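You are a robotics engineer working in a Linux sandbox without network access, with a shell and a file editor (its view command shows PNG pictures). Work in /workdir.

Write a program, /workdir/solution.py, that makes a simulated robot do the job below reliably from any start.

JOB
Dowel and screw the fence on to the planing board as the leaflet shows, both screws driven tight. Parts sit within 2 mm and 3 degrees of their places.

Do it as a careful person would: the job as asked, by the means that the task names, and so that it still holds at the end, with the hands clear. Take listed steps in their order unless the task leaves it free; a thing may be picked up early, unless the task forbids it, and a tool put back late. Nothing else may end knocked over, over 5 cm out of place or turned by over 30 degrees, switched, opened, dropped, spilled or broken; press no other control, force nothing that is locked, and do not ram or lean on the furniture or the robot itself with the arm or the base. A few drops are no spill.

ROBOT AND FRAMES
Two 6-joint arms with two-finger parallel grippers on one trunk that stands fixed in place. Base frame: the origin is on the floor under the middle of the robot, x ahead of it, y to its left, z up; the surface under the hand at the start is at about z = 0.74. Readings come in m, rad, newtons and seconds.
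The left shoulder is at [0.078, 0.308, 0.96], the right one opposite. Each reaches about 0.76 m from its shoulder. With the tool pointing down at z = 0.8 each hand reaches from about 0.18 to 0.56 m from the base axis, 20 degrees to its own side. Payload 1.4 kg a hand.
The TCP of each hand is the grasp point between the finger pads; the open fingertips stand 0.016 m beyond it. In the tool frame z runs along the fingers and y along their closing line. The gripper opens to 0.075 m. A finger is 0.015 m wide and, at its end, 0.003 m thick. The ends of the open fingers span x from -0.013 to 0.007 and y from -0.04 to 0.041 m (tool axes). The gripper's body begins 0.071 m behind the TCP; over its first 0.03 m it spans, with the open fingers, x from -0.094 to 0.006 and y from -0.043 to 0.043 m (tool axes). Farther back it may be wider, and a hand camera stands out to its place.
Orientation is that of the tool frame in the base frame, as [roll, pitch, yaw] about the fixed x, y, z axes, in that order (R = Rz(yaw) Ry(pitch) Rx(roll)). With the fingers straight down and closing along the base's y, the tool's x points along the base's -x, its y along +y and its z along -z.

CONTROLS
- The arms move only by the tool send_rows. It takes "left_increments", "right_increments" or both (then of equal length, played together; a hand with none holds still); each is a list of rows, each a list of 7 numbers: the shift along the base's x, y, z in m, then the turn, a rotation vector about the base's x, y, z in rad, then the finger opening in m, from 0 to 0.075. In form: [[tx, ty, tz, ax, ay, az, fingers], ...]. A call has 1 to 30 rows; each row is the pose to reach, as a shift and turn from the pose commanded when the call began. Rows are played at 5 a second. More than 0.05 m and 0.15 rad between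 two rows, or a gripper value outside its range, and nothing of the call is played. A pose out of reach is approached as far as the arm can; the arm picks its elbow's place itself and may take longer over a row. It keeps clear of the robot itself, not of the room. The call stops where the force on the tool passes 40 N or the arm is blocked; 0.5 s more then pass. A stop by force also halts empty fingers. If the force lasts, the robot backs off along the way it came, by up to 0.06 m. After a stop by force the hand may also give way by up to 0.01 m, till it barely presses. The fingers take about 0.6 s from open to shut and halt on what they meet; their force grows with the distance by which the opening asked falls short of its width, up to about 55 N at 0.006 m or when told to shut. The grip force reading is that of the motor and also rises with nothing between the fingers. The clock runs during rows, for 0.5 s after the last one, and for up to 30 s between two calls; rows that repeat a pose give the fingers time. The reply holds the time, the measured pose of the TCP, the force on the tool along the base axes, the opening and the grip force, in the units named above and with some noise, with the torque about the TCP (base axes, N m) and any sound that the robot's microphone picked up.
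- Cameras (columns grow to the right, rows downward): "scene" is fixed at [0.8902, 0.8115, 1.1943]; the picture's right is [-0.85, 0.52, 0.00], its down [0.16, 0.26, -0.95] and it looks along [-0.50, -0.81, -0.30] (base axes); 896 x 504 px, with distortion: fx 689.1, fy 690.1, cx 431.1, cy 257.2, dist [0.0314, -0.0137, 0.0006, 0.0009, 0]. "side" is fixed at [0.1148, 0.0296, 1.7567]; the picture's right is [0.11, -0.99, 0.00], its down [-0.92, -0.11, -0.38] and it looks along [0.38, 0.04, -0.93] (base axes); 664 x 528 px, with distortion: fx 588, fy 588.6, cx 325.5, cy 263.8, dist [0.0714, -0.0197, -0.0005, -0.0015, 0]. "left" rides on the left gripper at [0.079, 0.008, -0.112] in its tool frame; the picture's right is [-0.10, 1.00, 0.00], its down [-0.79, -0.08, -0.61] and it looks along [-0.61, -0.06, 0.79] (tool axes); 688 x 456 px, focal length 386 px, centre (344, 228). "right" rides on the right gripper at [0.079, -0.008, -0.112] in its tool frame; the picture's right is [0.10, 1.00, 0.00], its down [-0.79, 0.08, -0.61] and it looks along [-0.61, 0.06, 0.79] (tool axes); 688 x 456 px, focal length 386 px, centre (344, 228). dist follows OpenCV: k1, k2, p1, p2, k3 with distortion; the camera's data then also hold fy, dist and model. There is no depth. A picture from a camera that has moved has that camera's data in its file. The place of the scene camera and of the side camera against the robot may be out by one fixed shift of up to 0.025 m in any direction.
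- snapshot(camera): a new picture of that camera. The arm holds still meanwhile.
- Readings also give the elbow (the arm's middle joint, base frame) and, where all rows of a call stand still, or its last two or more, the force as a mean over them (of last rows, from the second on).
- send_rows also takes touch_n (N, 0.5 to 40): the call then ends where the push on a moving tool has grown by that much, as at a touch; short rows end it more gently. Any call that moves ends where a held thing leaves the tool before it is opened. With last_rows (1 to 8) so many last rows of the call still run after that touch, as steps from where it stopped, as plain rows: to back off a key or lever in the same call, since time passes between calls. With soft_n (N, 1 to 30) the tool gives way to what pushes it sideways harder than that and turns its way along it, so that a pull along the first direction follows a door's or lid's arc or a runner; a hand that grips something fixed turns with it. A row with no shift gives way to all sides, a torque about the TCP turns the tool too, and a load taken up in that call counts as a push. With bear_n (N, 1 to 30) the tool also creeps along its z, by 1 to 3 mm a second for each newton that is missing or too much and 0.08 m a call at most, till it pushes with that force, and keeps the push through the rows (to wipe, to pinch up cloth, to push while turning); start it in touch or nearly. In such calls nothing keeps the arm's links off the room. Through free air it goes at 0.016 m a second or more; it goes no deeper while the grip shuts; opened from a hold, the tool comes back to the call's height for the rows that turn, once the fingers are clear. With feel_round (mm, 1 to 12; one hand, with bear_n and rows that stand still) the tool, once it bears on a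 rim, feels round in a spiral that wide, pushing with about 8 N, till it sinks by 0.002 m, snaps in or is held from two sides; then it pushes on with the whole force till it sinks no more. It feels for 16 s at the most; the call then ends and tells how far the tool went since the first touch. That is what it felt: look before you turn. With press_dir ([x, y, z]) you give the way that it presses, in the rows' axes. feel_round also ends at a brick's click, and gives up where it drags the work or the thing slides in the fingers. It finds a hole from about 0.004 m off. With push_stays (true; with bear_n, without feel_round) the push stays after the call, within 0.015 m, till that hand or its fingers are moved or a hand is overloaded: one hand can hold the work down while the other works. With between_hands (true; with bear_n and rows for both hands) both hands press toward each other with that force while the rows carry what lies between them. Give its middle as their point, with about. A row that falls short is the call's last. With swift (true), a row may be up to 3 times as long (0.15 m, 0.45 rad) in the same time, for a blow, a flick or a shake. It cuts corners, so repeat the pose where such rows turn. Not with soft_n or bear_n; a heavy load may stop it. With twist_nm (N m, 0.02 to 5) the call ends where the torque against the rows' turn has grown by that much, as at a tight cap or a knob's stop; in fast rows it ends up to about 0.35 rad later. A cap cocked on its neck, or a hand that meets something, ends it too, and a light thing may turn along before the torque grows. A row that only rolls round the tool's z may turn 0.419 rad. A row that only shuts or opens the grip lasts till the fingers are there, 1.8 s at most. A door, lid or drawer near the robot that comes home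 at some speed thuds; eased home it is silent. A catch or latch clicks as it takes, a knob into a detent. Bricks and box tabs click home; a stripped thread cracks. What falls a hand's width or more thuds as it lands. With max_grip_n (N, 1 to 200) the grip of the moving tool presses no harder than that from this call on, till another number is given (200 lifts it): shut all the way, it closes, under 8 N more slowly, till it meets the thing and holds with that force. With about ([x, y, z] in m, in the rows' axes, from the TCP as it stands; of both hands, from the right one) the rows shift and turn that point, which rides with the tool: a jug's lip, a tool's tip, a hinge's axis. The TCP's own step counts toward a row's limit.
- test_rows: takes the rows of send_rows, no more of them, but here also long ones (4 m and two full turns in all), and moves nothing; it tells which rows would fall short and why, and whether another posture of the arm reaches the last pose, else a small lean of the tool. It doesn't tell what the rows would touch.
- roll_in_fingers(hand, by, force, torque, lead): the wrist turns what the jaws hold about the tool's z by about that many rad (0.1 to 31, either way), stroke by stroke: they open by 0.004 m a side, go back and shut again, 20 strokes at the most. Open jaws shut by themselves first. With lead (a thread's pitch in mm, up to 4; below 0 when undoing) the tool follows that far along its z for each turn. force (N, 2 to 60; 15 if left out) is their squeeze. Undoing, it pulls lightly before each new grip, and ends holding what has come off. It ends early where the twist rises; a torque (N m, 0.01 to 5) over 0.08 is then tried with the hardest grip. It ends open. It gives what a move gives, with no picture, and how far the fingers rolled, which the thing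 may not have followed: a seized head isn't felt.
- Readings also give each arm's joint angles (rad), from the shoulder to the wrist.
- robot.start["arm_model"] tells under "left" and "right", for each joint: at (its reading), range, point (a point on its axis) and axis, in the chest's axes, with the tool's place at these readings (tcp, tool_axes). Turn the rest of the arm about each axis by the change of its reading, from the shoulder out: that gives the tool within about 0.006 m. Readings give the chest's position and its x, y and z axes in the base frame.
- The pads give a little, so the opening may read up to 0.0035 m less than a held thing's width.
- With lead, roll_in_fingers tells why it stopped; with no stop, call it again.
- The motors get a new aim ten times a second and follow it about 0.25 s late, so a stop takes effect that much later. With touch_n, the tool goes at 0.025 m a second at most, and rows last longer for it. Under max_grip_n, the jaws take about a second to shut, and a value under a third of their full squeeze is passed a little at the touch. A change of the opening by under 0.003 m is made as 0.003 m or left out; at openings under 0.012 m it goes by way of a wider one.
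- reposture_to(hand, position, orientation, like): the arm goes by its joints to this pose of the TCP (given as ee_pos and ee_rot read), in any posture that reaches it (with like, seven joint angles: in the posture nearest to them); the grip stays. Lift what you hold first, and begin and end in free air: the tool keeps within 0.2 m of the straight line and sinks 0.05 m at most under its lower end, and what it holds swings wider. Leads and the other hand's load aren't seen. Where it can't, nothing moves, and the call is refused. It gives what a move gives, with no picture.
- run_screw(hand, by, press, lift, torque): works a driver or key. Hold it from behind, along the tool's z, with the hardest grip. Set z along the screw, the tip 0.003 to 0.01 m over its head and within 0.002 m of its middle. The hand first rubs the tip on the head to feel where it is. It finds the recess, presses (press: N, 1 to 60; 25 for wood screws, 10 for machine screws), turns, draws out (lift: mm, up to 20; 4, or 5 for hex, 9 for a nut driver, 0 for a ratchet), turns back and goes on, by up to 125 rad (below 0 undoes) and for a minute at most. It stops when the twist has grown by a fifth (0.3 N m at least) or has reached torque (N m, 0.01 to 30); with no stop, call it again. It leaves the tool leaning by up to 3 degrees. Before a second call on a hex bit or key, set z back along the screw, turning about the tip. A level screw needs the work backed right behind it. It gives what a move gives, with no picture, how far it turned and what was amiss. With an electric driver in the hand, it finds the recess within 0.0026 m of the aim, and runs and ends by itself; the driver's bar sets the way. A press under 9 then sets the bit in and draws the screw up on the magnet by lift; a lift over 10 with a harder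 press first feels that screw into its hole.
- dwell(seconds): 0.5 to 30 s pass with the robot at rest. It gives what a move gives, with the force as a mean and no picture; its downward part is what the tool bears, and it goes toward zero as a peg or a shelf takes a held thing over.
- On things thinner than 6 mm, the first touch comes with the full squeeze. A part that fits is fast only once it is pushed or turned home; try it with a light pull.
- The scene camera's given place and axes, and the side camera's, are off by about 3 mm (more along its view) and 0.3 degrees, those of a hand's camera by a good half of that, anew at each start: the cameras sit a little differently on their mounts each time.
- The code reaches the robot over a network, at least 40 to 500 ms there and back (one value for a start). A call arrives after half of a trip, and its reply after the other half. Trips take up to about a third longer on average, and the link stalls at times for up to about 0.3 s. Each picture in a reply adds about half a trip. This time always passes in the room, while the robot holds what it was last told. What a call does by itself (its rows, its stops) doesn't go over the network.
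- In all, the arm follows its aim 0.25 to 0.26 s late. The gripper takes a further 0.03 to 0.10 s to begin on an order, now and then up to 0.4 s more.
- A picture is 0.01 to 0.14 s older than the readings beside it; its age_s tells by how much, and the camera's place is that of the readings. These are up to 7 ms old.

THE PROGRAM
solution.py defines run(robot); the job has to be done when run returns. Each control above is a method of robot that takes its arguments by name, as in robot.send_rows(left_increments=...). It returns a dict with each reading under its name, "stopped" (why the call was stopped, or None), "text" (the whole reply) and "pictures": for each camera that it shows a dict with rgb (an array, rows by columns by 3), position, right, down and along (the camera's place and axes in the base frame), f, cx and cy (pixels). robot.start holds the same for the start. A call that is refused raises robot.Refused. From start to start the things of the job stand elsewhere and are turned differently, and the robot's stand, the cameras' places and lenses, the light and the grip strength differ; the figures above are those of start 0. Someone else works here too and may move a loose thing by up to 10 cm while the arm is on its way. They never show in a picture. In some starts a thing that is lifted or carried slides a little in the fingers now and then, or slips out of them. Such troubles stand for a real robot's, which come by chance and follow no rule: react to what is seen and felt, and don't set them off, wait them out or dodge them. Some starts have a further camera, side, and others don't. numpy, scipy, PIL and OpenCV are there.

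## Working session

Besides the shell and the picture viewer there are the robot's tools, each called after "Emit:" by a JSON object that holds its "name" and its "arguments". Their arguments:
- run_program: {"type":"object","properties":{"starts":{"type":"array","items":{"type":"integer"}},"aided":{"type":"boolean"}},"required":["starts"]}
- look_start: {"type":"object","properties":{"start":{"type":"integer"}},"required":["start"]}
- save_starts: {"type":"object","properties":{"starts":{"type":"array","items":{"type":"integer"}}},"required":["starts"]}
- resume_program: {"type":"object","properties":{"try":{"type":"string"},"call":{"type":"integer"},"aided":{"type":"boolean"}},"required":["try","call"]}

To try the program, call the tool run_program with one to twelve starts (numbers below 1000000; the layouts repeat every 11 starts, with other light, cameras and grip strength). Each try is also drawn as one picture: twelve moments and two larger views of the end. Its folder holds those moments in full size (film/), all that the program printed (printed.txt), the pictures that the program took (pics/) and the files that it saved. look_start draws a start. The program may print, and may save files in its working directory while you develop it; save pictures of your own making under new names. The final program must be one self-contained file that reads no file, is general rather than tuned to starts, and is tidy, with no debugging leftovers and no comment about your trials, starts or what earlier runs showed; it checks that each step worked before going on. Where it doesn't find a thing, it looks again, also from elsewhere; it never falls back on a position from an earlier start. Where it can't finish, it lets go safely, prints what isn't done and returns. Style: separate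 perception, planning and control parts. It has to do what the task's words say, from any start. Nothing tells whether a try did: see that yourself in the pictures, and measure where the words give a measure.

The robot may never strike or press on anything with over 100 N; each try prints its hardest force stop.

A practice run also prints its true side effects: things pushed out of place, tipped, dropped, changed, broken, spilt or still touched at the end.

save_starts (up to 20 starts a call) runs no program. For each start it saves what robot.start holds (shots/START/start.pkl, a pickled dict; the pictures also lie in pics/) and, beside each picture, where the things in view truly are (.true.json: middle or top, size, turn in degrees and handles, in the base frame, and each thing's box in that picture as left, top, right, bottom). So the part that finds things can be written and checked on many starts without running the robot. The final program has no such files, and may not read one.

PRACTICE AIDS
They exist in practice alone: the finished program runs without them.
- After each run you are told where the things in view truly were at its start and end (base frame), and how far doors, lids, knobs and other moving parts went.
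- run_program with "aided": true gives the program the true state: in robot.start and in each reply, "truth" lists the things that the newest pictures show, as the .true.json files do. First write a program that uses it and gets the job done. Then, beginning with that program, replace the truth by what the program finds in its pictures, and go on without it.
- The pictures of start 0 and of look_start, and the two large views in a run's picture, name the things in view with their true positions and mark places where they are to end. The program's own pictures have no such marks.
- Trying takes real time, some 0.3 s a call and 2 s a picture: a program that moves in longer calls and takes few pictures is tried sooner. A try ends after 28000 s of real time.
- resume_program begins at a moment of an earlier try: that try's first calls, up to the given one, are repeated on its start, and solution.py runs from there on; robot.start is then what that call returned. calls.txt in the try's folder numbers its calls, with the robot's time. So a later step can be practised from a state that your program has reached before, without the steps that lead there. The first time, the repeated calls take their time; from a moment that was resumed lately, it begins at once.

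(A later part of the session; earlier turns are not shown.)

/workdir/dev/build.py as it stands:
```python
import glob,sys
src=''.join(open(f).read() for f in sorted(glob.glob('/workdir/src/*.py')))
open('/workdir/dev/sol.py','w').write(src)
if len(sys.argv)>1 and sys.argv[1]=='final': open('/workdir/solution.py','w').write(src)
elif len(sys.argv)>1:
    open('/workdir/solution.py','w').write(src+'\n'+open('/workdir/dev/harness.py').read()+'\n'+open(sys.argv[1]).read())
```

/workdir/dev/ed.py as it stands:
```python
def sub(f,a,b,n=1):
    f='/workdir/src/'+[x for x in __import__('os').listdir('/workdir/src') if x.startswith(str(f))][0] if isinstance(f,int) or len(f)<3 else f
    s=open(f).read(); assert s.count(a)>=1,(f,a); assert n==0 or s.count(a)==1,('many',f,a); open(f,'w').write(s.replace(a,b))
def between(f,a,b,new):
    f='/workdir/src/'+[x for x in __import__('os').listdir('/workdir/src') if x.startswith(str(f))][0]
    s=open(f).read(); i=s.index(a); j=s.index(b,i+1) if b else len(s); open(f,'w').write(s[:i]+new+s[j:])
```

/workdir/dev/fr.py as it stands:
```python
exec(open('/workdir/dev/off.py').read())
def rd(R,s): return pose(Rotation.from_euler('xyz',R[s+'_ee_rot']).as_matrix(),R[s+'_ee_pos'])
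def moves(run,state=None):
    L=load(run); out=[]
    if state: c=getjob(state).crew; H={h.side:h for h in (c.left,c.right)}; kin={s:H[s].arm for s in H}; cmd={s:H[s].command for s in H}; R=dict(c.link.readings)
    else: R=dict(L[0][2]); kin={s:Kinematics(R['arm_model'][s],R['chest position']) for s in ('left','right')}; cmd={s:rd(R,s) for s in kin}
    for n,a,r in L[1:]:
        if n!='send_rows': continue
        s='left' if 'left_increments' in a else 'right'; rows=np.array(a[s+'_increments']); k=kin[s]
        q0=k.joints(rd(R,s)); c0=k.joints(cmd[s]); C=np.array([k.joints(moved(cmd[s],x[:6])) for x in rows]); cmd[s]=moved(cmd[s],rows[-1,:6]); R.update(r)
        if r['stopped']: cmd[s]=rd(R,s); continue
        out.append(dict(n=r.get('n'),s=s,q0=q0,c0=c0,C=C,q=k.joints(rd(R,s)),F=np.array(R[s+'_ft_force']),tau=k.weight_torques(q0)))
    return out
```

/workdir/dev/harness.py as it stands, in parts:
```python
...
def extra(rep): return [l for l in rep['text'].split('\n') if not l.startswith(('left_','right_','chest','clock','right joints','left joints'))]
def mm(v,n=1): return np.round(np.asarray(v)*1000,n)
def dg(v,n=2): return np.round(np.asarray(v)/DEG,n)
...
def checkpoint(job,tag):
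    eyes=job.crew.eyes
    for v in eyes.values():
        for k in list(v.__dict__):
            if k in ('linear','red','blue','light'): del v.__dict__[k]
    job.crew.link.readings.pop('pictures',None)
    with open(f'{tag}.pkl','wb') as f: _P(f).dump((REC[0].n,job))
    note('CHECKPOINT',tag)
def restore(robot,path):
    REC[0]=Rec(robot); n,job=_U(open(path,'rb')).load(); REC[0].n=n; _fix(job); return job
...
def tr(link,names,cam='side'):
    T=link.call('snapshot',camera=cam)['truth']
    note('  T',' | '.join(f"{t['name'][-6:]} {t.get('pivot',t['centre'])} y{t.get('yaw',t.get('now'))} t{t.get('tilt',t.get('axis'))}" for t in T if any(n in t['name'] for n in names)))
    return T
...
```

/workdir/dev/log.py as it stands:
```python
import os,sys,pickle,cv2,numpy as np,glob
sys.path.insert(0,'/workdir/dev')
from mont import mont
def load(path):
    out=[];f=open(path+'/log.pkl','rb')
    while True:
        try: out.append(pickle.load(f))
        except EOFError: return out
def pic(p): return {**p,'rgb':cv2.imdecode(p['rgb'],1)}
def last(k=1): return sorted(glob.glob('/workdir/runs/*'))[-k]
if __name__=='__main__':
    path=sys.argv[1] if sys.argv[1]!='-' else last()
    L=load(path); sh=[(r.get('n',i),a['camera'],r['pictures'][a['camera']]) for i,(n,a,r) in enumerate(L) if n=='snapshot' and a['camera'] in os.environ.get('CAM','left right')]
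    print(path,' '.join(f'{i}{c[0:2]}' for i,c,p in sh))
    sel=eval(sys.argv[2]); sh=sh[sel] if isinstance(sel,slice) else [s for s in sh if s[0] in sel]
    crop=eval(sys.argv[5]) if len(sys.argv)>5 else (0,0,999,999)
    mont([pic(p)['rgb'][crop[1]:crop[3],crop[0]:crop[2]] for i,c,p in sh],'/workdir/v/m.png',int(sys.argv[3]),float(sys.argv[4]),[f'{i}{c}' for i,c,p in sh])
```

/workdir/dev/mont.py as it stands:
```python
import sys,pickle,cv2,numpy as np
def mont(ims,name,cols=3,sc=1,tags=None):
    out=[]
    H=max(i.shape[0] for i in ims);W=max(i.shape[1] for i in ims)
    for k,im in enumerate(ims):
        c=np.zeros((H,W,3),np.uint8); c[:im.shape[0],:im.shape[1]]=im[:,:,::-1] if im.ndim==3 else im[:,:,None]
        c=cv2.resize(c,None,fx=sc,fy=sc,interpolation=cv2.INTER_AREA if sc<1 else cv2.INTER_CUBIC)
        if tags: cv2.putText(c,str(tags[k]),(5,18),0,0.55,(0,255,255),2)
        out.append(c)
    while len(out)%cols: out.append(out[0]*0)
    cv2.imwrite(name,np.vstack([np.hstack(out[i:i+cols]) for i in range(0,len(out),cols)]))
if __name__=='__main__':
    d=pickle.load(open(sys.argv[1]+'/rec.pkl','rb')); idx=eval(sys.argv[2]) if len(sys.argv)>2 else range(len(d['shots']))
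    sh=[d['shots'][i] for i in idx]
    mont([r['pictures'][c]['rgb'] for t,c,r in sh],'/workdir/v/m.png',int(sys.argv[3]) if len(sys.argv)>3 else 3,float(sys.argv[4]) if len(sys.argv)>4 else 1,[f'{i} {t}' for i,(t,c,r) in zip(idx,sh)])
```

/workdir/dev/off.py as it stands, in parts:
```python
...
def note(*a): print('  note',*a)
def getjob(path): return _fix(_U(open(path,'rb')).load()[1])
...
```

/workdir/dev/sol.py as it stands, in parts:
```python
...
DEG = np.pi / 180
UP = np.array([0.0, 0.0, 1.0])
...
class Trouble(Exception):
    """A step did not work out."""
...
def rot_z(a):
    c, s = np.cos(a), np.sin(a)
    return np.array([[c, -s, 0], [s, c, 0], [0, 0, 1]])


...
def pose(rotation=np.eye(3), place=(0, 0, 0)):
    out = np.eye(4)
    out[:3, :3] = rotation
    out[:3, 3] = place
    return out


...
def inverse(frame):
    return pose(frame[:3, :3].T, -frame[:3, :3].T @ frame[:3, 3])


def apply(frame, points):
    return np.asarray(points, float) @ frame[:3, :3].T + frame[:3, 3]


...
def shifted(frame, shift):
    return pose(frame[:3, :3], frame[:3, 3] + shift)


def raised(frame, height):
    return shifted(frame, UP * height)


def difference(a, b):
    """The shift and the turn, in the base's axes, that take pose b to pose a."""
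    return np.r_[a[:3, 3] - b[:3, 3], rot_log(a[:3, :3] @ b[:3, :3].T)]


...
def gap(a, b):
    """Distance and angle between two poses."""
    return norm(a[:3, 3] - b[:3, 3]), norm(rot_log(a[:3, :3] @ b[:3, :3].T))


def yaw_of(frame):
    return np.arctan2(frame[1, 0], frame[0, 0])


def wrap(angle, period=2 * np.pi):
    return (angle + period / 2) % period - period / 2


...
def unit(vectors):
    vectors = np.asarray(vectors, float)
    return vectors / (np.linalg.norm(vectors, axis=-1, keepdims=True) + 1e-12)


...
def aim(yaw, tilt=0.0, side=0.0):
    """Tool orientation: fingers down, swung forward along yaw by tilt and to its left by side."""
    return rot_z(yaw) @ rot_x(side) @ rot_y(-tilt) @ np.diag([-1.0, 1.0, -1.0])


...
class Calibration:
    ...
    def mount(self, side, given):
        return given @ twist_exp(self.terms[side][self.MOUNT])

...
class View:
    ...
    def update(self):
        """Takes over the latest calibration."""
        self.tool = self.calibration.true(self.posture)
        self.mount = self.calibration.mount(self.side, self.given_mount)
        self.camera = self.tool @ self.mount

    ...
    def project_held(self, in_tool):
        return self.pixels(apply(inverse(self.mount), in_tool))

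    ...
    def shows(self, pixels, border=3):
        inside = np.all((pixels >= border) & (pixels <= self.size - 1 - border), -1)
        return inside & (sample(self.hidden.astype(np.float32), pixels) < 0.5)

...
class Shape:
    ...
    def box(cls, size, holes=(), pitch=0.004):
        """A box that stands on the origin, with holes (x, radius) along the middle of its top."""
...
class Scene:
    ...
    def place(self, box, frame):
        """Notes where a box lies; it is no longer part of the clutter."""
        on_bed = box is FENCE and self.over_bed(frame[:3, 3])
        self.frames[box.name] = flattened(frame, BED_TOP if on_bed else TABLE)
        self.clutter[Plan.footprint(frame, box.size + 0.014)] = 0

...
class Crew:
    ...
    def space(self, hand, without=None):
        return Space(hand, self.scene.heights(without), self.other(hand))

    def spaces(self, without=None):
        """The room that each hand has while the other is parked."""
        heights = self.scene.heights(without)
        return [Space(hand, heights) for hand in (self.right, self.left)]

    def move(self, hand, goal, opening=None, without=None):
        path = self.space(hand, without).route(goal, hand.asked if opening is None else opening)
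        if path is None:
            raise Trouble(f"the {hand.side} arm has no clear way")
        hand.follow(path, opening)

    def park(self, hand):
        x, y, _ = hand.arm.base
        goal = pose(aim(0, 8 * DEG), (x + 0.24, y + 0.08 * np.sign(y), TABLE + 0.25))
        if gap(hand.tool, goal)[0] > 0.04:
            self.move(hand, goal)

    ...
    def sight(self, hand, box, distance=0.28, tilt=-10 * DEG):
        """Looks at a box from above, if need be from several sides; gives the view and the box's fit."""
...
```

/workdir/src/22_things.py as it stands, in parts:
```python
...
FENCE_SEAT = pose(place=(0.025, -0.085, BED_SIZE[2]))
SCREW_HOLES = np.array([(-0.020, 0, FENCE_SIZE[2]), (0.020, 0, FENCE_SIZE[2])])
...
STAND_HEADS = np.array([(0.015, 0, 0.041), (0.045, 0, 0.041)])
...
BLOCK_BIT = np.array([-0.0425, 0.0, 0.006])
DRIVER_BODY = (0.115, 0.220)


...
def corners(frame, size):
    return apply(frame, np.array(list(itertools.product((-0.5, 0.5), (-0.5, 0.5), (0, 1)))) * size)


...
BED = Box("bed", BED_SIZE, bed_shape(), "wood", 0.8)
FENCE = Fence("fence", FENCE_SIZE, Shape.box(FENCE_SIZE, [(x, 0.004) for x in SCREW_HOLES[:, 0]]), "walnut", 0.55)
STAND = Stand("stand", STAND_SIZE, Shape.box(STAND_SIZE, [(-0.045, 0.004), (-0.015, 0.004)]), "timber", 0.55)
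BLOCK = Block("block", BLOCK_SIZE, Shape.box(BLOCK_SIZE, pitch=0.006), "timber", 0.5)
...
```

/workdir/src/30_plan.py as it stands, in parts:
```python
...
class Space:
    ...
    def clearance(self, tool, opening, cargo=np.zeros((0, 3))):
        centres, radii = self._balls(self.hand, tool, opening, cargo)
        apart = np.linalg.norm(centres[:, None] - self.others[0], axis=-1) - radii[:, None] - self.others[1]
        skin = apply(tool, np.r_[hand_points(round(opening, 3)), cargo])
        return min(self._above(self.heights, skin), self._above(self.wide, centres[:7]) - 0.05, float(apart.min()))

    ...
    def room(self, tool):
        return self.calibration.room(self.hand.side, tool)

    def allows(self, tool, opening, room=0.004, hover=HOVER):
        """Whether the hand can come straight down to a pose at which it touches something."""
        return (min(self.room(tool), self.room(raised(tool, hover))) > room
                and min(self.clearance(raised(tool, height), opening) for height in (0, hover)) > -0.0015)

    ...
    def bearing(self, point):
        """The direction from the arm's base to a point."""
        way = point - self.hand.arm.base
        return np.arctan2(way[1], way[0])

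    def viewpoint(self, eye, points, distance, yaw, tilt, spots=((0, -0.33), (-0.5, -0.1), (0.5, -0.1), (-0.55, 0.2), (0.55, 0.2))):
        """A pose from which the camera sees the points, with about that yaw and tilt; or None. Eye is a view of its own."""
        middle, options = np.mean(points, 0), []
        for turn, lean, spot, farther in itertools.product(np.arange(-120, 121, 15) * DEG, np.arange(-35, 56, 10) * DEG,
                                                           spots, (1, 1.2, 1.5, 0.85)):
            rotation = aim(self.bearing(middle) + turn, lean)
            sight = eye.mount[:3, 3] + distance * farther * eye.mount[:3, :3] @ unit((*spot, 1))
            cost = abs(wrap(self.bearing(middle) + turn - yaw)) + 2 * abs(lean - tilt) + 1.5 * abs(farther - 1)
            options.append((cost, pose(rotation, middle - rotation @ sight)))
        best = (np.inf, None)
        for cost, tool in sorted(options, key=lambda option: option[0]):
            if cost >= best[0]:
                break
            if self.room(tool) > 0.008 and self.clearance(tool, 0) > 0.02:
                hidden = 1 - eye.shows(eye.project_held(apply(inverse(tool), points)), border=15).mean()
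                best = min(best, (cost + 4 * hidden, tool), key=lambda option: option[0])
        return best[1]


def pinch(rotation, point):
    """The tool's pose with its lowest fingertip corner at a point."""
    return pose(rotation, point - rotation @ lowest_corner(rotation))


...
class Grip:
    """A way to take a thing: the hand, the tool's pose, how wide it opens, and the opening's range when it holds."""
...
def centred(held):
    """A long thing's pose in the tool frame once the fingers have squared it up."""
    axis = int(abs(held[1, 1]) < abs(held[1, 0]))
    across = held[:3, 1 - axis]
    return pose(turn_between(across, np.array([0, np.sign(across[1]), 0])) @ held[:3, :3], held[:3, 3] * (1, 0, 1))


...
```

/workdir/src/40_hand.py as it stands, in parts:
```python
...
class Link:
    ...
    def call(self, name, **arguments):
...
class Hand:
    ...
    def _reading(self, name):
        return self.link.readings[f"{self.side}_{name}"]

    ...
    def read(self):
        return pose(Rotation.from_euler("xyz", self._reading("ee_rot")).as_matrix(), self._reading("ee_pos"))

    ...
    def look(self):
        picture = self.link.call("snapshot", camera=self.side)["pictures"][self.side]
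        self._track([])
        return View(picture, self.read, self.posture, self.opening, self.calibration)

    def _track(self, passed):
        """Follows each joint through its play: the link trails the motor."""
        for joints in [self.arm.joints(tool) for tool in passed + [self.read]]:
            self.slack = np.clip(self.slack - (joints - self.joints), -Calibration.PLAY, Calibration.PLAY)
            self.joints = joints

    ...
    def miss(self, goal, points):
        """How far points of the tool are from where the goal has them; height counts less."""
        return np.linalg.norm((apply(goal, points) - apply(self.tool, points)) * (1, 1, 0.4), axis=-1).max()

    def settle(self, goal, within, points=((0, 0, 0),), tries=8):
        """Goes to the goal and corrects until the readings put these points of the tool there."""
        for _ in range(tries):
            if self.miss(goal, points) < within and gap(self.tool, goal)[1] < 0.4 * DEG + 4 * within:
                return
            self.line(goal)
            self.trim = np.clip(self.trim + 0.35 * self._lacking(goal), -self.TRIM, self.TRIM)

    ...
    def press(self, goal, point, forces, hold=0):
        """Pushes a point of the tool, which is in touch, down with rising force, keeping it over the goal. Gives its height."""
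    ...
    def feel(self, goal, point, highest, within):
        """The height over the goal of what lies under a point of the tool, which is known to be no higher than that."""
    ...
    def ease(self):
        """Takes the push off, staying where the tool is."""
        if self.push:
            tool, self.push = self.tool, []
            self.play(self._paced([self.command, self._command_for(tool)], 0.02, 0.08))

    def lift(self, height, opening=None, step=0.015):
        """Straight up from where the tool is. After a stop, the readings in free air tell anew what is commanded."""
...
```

View /workdir/v/m.png

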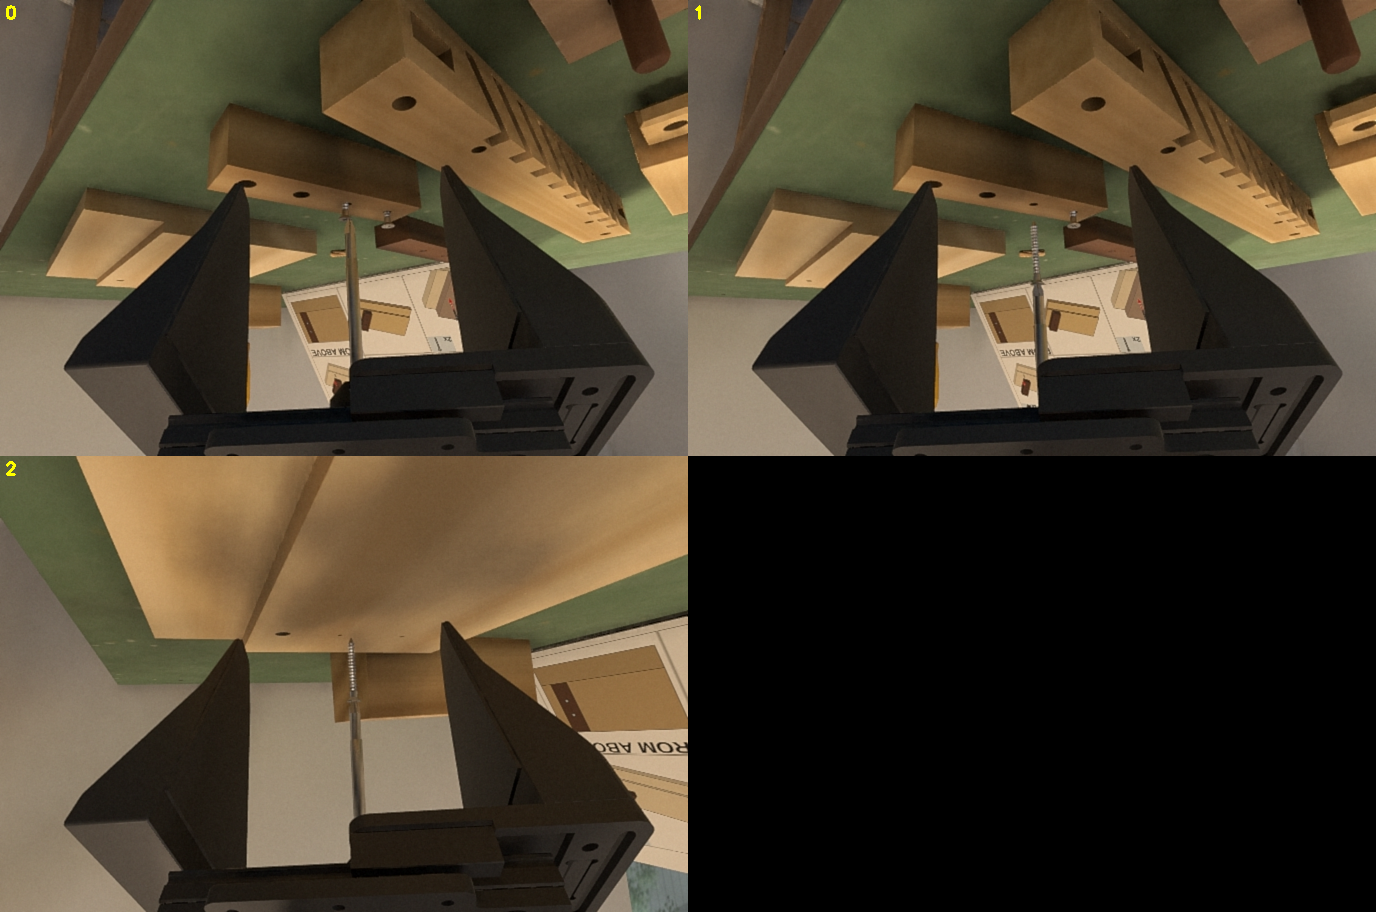

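```bash
cd /workdir; cat > /tmp/p.py <<'E'
exec(open('/workdir/dev/ed.py').read())
sub(22,'''DRIVER_BODY = (0.115, 0.220)
''','''# The driver's frame has its origin in the bit's tip and z up its shaft.
SHAFT_RADIUS, SHAFT_LENGTH, DRIVER_GRIP, DRIVER_WEIGHT = 0.003, 0.086, 0.159, 3.2
DRIVER_SKIN = np.array([(radius * np.cos(a), radius * np.sin(a), z) for a in np.arange(4) * np.pi / 2
                        for z, radius in ((0, 0), (0.04, 0.003), (0.09, 0.02), (0.13, 0.025), (0.17, 0.025), (0.22, 0.025))])
RECESS = 0.002
''')
sub(30,'''def pinch(rotation, point):''','''    def crosswise(self, eye, points, target):
        """Two poses from which the camera sees the points, with lines of sight to the target as far apart as may be."""
        options = []
        for turn, lean, spot, distance in itertools.product(np.arange(-90, 91, 15) * DEG, np.arange(15, 56, 10) * DEG,
                                                            ((-0.45, -0.25), (0.45, -0.25)), (0.2, 0.24, 0.28, 0.33, 0.39, 0.46)):
            rotation = aim(self.bearing(target) + turn, lean)
            ray = eye.mount[:3, :3] @ unit((*spot, 1))
            tool = pose(rotation, target - rotation @ (eye.mount[:3, 3] + distance * ray))
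            if self.room(tool) > 0.008 and self.clearance(tool, 0) > 0.025:
                ray = rotation @ ray
                hidden = 1 - eye.shows(eye.project_held(apply(inverse(tool), points)), border=10).mean()
                options.append((tool, np.arctan2(ray[1], ray[0]), distance * (1 + 3 * hidden + 2 * abs(ray[2] + 0.6))))
        if len(options) < 2:
            raise Trouble("the left camera has no view of the work")
        tools, ways, errors = zip(*options)
        doubt = np.hypot.outer(errors, errors) / (np.abs(np.sin(np.subtract.outer(ways, ways))) + 1e-6)
        pair = [tools[k] for k in np.unravel_index(np.argmin(doubt), doubt.shape)]
        return sorted(pair, key=lambda tool: gap(tool, self.hand.tool)[0])


def pinch(rotation, point):''')
sub(30,"        return best[1]\n\n\n    def crosswise","        return best[1]\n\n    def crosswise")
open('/workdir/src/30_plan.py','a').write('''

def driver_grip(space, driver):
    """A grip on the driver's body from the side; the wrist can't reach over it."""
    tools = [pose(aim(yaw_of(driver) + quarter * np.pi / 2, 62 * DEG), apply(driver, UP * DRIVER_GRIP)) for quarter in range(4)]
    return Grip(space, max(tools, key=space.room), 0.075, (0.034, 0.047), grounded=False)


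def bit_over(space, held, point):
    """The tool's pose with the held driver upright and its bit on a point."""
    tools = [pose(rot_z(yaw), point) @ inverse(held) for yaw in np.arange(0, 360, 5) * DEG]
    tools.sort(key=lambda tool: abs(wrap(np.arctan2(tool[1, 2], tool[0, 2]) - space.bearing(point))))
    for tool in tools:
        if space.allows(tool, 0.042, 0.006, 0.05):
            return tool
    raise Trouble("the driver can't be brought there")
''')
open('/workdir/src/50_job.py','a').write('''

class Screwing:
    """Leaflet step 4. The right hand holds the electric driver, whose magnet carries the screws; the left camera guides it."""

    def __init__(self, crew):
        self.crew, self.scene, self.hand = crew, crew.scene, crew.right
        self.holster = None

    @property
    def bit(self):
        return self.hand.held[:3, 3]

    def _take_driver(self):
        crew, scene, hand = self.crew, self.scene, self.hand
        crew.sight(hand, BLOCK, 0.3, 15 * DEG)
        driver = scene[BLOCK] @ pose(place=BLOCK_BIT)
        grip = driver_grip(crew.spaces(BLOCK)[0], driver)
        crew.move(hand, shifted(grip.tool, -0.07 * unit(grip.tool[:3, 2] * (1, 1, 0))), grip.opening)
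        hand.look()
        hand.settle(grip.tool, 0.0015)
        held = centred(inverse(hand.tool) @ driver)
        width = hand.grip(0)
        note("driver", mm(width))
        if not grip.holding[0] < width < grip.holding[1]:
            raise Trouble("the grip missed the driver")
        hand.look()
        self.holster = hand.tool
        hand.held, hand.cargo, hand.weight = held, apply(held, DRIVER_SKIN), [(-UP * DRIVER_WEIGHT, np.zeros(3))]
        for height in (0.02, 0.045, 0.07, 0.09):
            hand.settle(raised(self.holster, height), 0.002, [self.bit], tries=2)
        scene.driver_home = False
''')
E
python3 /tmp/p.py
cat > dev/e14.py <<'E'
def truth_guide(self,goal,target,box,above):
    crew,hand,left=self.crew,self.hand,self.crew.left
    hand.settle(raised(goal,above),0.002,[self.bit])
    pts=np.r_[corners(self.scene[box],box.size),target+np.outer(np.linspace(0,.08,8)+above-.01,UP)]
    for tool in crew.space(left).crosswise(crew.eyes['left'],pts,target):
        crew.move(left,tool,0); v=left.look(); note('view',yawtilt(tool),mm(v.camera[:3,3]-target))
    T=crew.link.call('snapshot',camera='scene')['truth']
    sh=[t for t in T if 'shaft' in t['name']][0]; note('shaft',sh,mm(apply(hand.tool,self.bit)),hand.tool[:3,:3]@hand.held[:3,2])
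    return T,sh
def yawtilt(T):
    z=T[:3,2]; y=T[:3,1]; yaw=np.arctan2(-y[0],y[1]); f=np.array([np.cos(yaw),np.sin(yaw),0]); return dg([yaw,np.arctan2(z@f,-z[2])],0)
@guarded
def run(robot):
    job=restore(robot,'/workdir/runs/037_start0/fence.pkl'); crew=job.crew; scene=crew.scene; hand=crew.right; left=crew.left
    tr(crew.link,['fence','dowel'],'scene')
    scene.place(FENCE,scene[BED]@FENCE_SEAT); hand.adrift=True; hand.lift(.01)
    job.S=S=Screwing(crew); S._take_driver(); tr(crew.link,['shaft','electric','block'],'scene'); checkpoint(job,'driver')
    head=apply(scene[STAND],STAND_HEADS[0]); goal=bit_over(crew.spaces()[0],hand.held,head)
    crew.move(hand,raised(goal,.03))
    T,sh=truth_guide(S,goal,head,STAND,.015)
    sc=min([t for t in T if 'wood screw' in t['name']],key=lambda t:t['centre'][0]); note(sc)
    d=np.array(sc['centre'])+UP*.018-sh['pivot']; goal=shifted(hand.tool,d); note('d',mm(d))
    h=hand.feel(goal,S.bit,0.002,0.0007); note('feel',mm(h),mm(apply(hand.tool,S.bit)-apply(goal,S.bit))); left.look(); tr(crew.link,['shaft','wood screw'],'scene')
    hand.ease()
    for z in (.012,.03,.05): hand.settle(raised(goal,z),.002,[S.bit],tries=2)
    left.look(); tr(crew.link,['shaft','wood screw'],'scene'); checkpoint(job,'screw')
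    hand.cargo=np.r_[hand.cargo,apply(hand.held,[(0,0,-.034)])]
    mouth=apply(scene[FENCE],SCREW_HOLES[0]); goal=bit_over(crew.spaces()[0],hand.held,mouth+UP*.034)
    crew.park(left); crew.move(hand,raised(goal,.03))
    T,sh=truth_guide(S,goal,mouth,FENCE,.015)
    fe=[t for t in T if 'fence' in t['name']][0]; m=np.array(fe['centre'])+UP*.011+rot_z(fe['yaw']*DEG)@[.02,0,0]; note(m,mouth)
    d=m+UP*.034-(np.array(sh['pivot'])-.034*np.array(sh['axis'])*(1,1,0)); goal=shifted(hand.tool,d); note('d',mm(d))
    hand.settle(raised(goal,.004),.0008,[S.bit]); 
    for z in (-.004,-.012,-.02): hand.settle(raised(goal,z),.001,[S.bit],tries=2); note(z,mm(apply(hand.tool,S.bit)-apply(goal,S.bit)))
    left.look(); tr(crew.link,['shaft','wood screw'],'scene'); job.goal=goal; checkpoint(job,'inhole')
    h=hand.feel(goal,S.bit,-0.022,0.001); note('feel',mm(h))
    for F in (6,9,12,12,14,14,16,16,16):
        hand.press(goal,S.bit,[F],hold=3); note(F,mm(apply(hand.tool,S.bit)-apply(goal,S.bit)),dg(difference(hand.tool,goal)[3:]),hand._reading('ft_force'),hand._reading('moment'),extra(crew.link.readings))
        T=tr(crew.link,['shaft','wood screw'],'scene')
        if hand.miss(raised(goal,hand.height(goal,S.bit)),[S.bit])>.008: break
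    left.look(); hand.lift(.03); left.look(); tr(crew.link,['shaft','wood screw','fence'],'scene'); checkpoint(job,'driven')
E
python3 dev/build.py dev/e14.py
```

```text
(no output)
```

Emit:
{"name": "resume_program", "arguments": {"try": "037_start0", "call": 379, "aided": true}}

```text
start 0: the program ran to its end; ended at 745 s after 69 calls; force stops 9, the hardest at 49 N; side effects: planing tools power is still touched; picture: runs/038_start0/film.png
truly, at the start (base frame, m): rebated birch bed middle [0.449, -0.182, 0.752], turned 95.0 degrees; walnut fence middle [0.638, 0.02, 0.751], turned -179.0 degrees; wooden dowel middle [0.609, -0.084, 0.744], turned 139.0 degrees; wooden dowel middle [0.605, 0.083, 0.744], turned 42.0 degrees; wood screw middle [0.443, 0.083, 0.763], turned 11.0 degrees; wood screw middle [0.473, 0.088, 0.763], turned 11.0 degrees; walnut peg middle [0.405, 0.321, 0.765], turned 90.0 degrees; walnut peg middle [0.405, 0.289, 0.765], turned 90.0 degrees; walnut peg middle [0.405, 0.257, 0.765], turned 90.0 degrees; peg block middle [0.405, 0.273, 0.751], turned -90.0 degrees; electric cross screwdriver middle [0.567, -0.371, 0.899], turned 0.0 degrees; walnut peg middle [0.405, 0.225, 0.765], turned 90.0 degrees; way bar (green end pushed in: it drives in; red: o middle [0.567, -0.376, 0.848], slid to 0.005 (shut -0.005, open 0.005); electric cross screwdriver shaft middle [0.567, -0.37, 0.795], turned to 0.0 degrees (shut 0.0, open 360.0); cross screwdriver middle [0.651, -0.37, 0.841], turned 0.0 degrees; tool block middle [0.61, -0.37, 0.775], turned 0.0 degrees
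truly, at the end (base frame, m): rebated birch bed middle [0.448, -0.182, 0.752], turned 96.0 degrees; walnut fence middle [0.481, -0.264, 0.775], turned -174.0 degrees; wooden dowel middle [0.533, -0.259, 0.763], turned 93.0 degrees; wooden dowel middle [0.428, -0.269, 0.764], turned 90.0 degrees; wood screw middle [0.443, 0.083, 0.763], turned 10.0 degrees; wood screw middle [0.473, 0.088, 0.763], turned 11.0 degrees; electric cross screwdriver middle [0.446, -0.267, 0.933], turned 6.0 degrees; way bar (green end pushed in: it drives in; red: o middle [0.451, -0.272, 0.883], slid to 0.005 (shut -0.005, open 0.005); electric cross screwdriver shaft middle [0.456, -0.266, 0.829], turned to -46.3 degrees (shut 0.0, open 360.0); cross screwdriver middle [0.651, -0.37, 0.841], turned 0.0 degrees; tool block middle [0.61, -0.37, 0.775], turned 0.0 degrees; screw stand middle [0.429, 0.079, 0.756], turned 11.0 degrees; slotted stile middle [0.525, 0.16, 0.756], turned 1.0 degrees; planing board leaflet middle [0.857, -0.189, 0.873], turned -93.0 degrees; tenoned rail middle [0.585, 0.228, 0.756], turned -89.0 degrees; walnut peg middle [0.405, 0.225, 0.765], turned 90.0 degrees
truly, parts that move: way bar (green end pushed in: it drives in; red: o slides from -5 (shut) to 5 (open) mm: 5 at the start, 5 to 5 on the way, 5 at the end; electric cross screwdriver shaft turns from 0 (shut) to 360 (open) degrees: 0 at the start, -46.3 to 0.3 on the way, -46.3 at the end
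FAILED Trouble("the right arm's move was cut short (stopped in row 6 (right hand): the arm was blocked; the commanded pose is now the measured one)")
```

```bash
cd /workdir; cat $(ls -d runs/* | tail -1)/notes.txt | cut -c1-250 | tail -70
```

```text
380   T  fence [0.481, -0.264, 0.775] y-174.0 t0 |  dowel [0.534, -0.258, 0.763] y93.0 t0 |  dowel [0.429, -0.269, 0.764] y90.0 t0
387 driver 41.8
394   T driver [0.569, -0.369, 0.991] y0.0 t1 |  shaft [0.571, -0.369, 0.838] y0.3 t[-0.01, 0.0, 1.0] |  block [0.61, -0.37, 0.775] y0.0 t0 |  block [0.405, 0.273, 0.751] y-90.0 t0
394 CHECKPOINT driver
398 view [-119.   25.] [  7.7 232.2 162.8]
401 view [31. 25.] [-305.3   18.8  237.9]
402 shaft {'name': 'electric cross screwdriver shaft', 'centre': [0.449, 0.087, 0.84], 'moves': 'turns', 'axis': [-0.04, -0.03, 1.0], 'pivot': [0.451, 0.088, 0.791], 'now': 0.3, 'shut_open': [0.0, 360.0]} [441.5  86.9 796.9] [ 0.0015 -0.0063  1.    ]
402 {'name': 'wood screw', 'centre': [0.443, 0.083, 0.763], 'size': [0.008, 0.008, 0.036], 'yaw': 11.0, 'tilt': 2, 'foot_top_z': [0.745, 0.781]}
402 d [ -8.  -5. -10.]
407 feel -0.0 [ 2.1  2.4 -0. ]
409   T  screw [0.443, 0.083, 0.763] y10.0 t1 |  screw [0.473, 0.088, 0.763] y11.0 t2 |  shaft [0.445, 0.085, 0.781] y-0.4 t[-0.04, -0.04, 1.0]
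415   T  screw [0.443, 0.083, 0.763] y10.0 t2 |  screw [0.473, 0.088, 0.763] y11.0 t2 |  shaft [0.445, 0.085, 0.832] y-0.3 t[-0.04, -0.04, 1.0]
415 CHECKPOINT screw
421 view [ 6. 35.] [-256.1  120.9  165.2]
423 view [-69.  45.] [ 29.2 256.5  98.7]
424 shaft {'name': 'electric cross screwdriver shaft', 'centre': [0.473, -0.263, 0.877], 'moves': 'turns', 'axis': [-0.09, -0.01, 1.0], 'pivot': [0.477, -0.263, 0.828], 'now': -0.3, 'shut_open': [0.0, 360.0]} [ 462.3 -260.9  835.5] [-0.0026 -0.002   
424 [ 0.4611 -0.2661  0.786 ] [ 0.461  -0.2616  0.786 ]
424 d [-19.   -3.4  -8. ]
427 -0.004 [-0.2  0.2 -3.3]
429 -0.012 [  0.2  -1.2 -10.7]
431 -0.02 [ -0.3   1.1 -19.9]
433   T  screw [0.443, 0.083, 0.763] y10.0 t2 |  screw [0.473, 0.088, 0.763] y11.0 t2 |  shaft [0.458, -0.265, 0.8] y-0.3 t[-0.09, -0.01, 1.0]
433 CHECKPOINT inhole
439 feel -36.4
440 6 [  5.3   0.6 -35.6] [-0.08 -0.95 -0.13] [2.4, 1.4, -0.2] [0.06, -0.4, 0.01] ['stops so far: 9, the hardest at 49 N']
441   T  screw [0.443, 0.083, 0.763] y10.0 t2 |  screw [0.473, 0.088, 0.763] y11.0 t2 |  shaft [0.461, -0.266, 0.783] y-0.3 t[-0.1, -0.01, 0.99]
442 9 [  6.5   1.4 -34.9] [ 0.14 -1.01  0.07] [1.9, 0.3, 1.6] [0.11, -0.54, -0.03] ['stops so far: 9, the hardest at 49 N']
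443   T  screw [0.443, 0.083, 0.763] y10.0 t2 |  screw [0.473, 0.088, 0.763] y11.0 t2 |  shaft [0.462, -0.266, 0.782] y-0.3 t[-0.1, -0.01, 1.0]
444 12 [  6.8   1.4 -34.7] [ 0.22 -1.01  0.31] [4.2, 0.9, 3.0] [0.13, -0.87, 0.03] ['stops so far: 9, the hardest at 49 N']
445   T  screw [0.443, 0.083, 0.763] y10.0 t2 |  screw [0.473, 0.088, 0.763] y11.0 t2 |  shaft [0.461, -0.266, 0.781] y-46.3 t[-0.1, -0.01, 1.0]
446 12 [  6.7   1.4 -34.8] [ 0.22 -1.01  0.3 ] [3.7, 0.5, 3.0] [0.11, -0.81, 0.0] ['stops so far: 9, the hardest at 49 N']
447   T  screw [0.443, 0.083, 0.763] y10.0 t2 |  screw [0.473, 0.088, 0.763] y11.0 t2 |  shaft [0.461, -0.266, 0.781] y-46.3 t[-0.1, -0.01, 1.0]
448 Traceback (most recent call last):
  File "solution.py", line 2163, in run
    try: f(robot)
         ~^^^^^^^
  File "solution.py", line 2219, in run
    hand.press(goal,S.bit,[F],hold=3); note(F,mm(apply(hand.tool,S.bit)-apply(goal,S.bit)),dg(difference(hand.tool,goal)[3:]),hand._reading('ft_force'),hand._reading('moment'),extra(crew.link.readings))
    ~~~~~~~~~~^^^^^^^^^^^^^^^^^^^^^^^
  File "solution.py", line 1589, in press
    self.play(rows + rows[-1:] * hold)
    ~~~~~~~~~^^^^^^^^^^^^^^^^^^^^^^^^^
  File "solution.py", line 1530, in play
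    raise Trouble(f"the {self.side} arm's move was cut short ({reply['stopped'] or 'out of reach'})")
<run_path>.Trouble: the right arm's move was cut short (stopped in row 6 (right hand): the arm was blocked; the commanded pose is now the measured one)
```

```bash
cd /workdir; cat > /tmp/a.py <<'E'
exec(open('/workdir/dev/fr.py').read())
job=getjob('/workdir/runs/038_start0/driver.pkl'); h=job.crew.right; print('held',mm(h.held[:3,3]))
L=load('/workdir/runs/038_start0')
for n,a,r in L:
    if 'right_ee_pos' in r: h.link.readings.update(r); h._track([])
    for t in r.get('truth',[]):
        if 'shaft' in t['name'] and r['n']>385 and a['camera']=='scene':
            T=h.tool; ax=unit(np.array(t['centre'])-t['pivot']); 
            d=[u for u in r['truth'] if u['name']=='electric cross screwdriver']
            if d: ax=unit(np.array(d[0]['centre'])-t['pivot'])
            loc=inverse(h.held)@inverse(T); print(r['n'],'tip',mm(apply(loc,t['pivot'])),'axis',dg(loc[:3,:3]@ax)[:2],'w',h.opening,h._reading('grasp_force'),r['clock'] if 'clock' in r else '')
M=moves('/workdir/runs/038_start0','/workdir/runs/037_start0/fence.pkl')
for m in M:
    if m['n']>=431: print(m['n'],len(m['C']),'q',dg(m['q'],0),'lead',dg(m['C'][-1]-m['q']),m['F'])
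print(dg(h.arm.low),dg(h.arm.high))
E
python3 /tmp/a.py;  python3 dev/log.py - "[382,385,388,398,401,421,423,432]" 2 1
```

```text
held [140.4   0.   73.8]
/workdir/runs/038_start0 383ri 385ri 388ri 398le 401le 408le 414le 421le 423le 432leTraceback (most recent call last):
  File "/tmp/a.py", line 7, in <module>
    if 'shaft' in t['name'] and r['n']>385 and a['camera']=='scene':
                                               ~^^^^^^^^^^
KeyError: 'camera'
```

```bash
cd /workdir; sed -i "s/a\['camera'\]=='scene'/a.get('camera')=='scene'/" /tmp/a.py; python3 /tmp/a.py
```

```text
held [140.4   0.   73.8]
394 tip [ 2.1 -4.9  1.8] axis [-0.56  0.26] w 0.0418 55.0 
402 tip [ 8.1 -5.5 -5. ] axis [-2.56  0.21] w 0.0418 54.8 
409 tip [ 9.4 -6.  -3.7] axis [-2.94  0.53] w 0.0418 54.8 
415 tip [ 9.5 -6.  -5.6] axis [-2.98  0.35] w 0.0418 54.9 
424 tip [14.9 -4.  -7.1] axis [-4.85  0.23] w 0.0418 55.0 
433 tip [14.7 -3.3 -7.6] axis [-5.01  0.3 ] w 0.0418 54.9 
441 tip [16.4 -3.  -5.2] axis [-5.26 -0.02] w 0.0418 55.1 
443 tip [18.3 -3.5 -4.8] axis [-5.85  0.2 ] w 0.0418 55.4 
445 tip [20.8 -3.7 -3.1] axis [-6.15  0.33] w 0.0418 55.3 
447 tip [20.9 -3.7 -3. ] axis [-6.15  0.33] w 0.0418 55.5 
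431 1 q [  5. -12. 139. -10.  -0.   3.] lead [ 0.02 -0.44 -1.2  -3.76  0.08  0.22] [-0.7 -0.2 -3.1]
434 2 q [  5. -13. 139.  -9.  -1.   3.] lead [-0.02 -0.74 -1.62 -3.25 -0.22  0.1 ] [ 2.6  0.8 -2.9]
435 6 q [  5. -11. 140. -12.  -1.   3.] lead [ 0.05 -0.42 -1.22 -3.19  0.06 -0.15] [-0.5 -1.  -2.7]
436 3 q [  5. -10. 141. -13.  -1.   3.] lead [-0.2  -0.51 -0.92 -3.56  0.43  0.09] [-1.3 -0.7 -2.6]
437 2 q [  4. -10. 142. -15.   0.   2.] lead [ 0.03 -0.46 -0.9  -3.4  -0.12 -0.11] [-0.1  0.3 -2.8]
438 3 q [  5. -10. 142. -16.  -1.   3.] lead [ 0.2  -0.35 -0.88 -3.02 -0.24  0.43] [-0.2 -0.8 -1.2]
439 4 q [  5. -10. 142. -16.  -1.   3.] lead [-0.27 -0.11 -0.42  0.92  0.43 -0.13] [ 0.1 -0.2 -4.8]
440 7 q [  5.  -9. 142. -16.  -1.   3.] lead [-0.04  0.55  0.49  4.49  0.14 -0.18] [ 2.4  1.4 -0.2]
442 7 q [  5.  -9. 142. -16.  -0.   3.] lead [-0.03  1.03  1.45  7.97 -0.17 -0.28] [1.9 0.3 1.6]
444 7 q [  4.  -9. 142. -15.  -0.   3.] lead [ 0.09  1.67  2.29 11.16 -0.56 -0.27] [4.2 0.9 3. ]
446 4 q [  4.  -9. 142. -15.  -0.   3.] lead [ 0.09  1.65  2.22 11.26 -0.54 -0.41] [3.7 0.5 3. ]
[-148.  -88.    2.  -88.  -88. -118.] [173. 118. 175.  88.  88. 118.]
```

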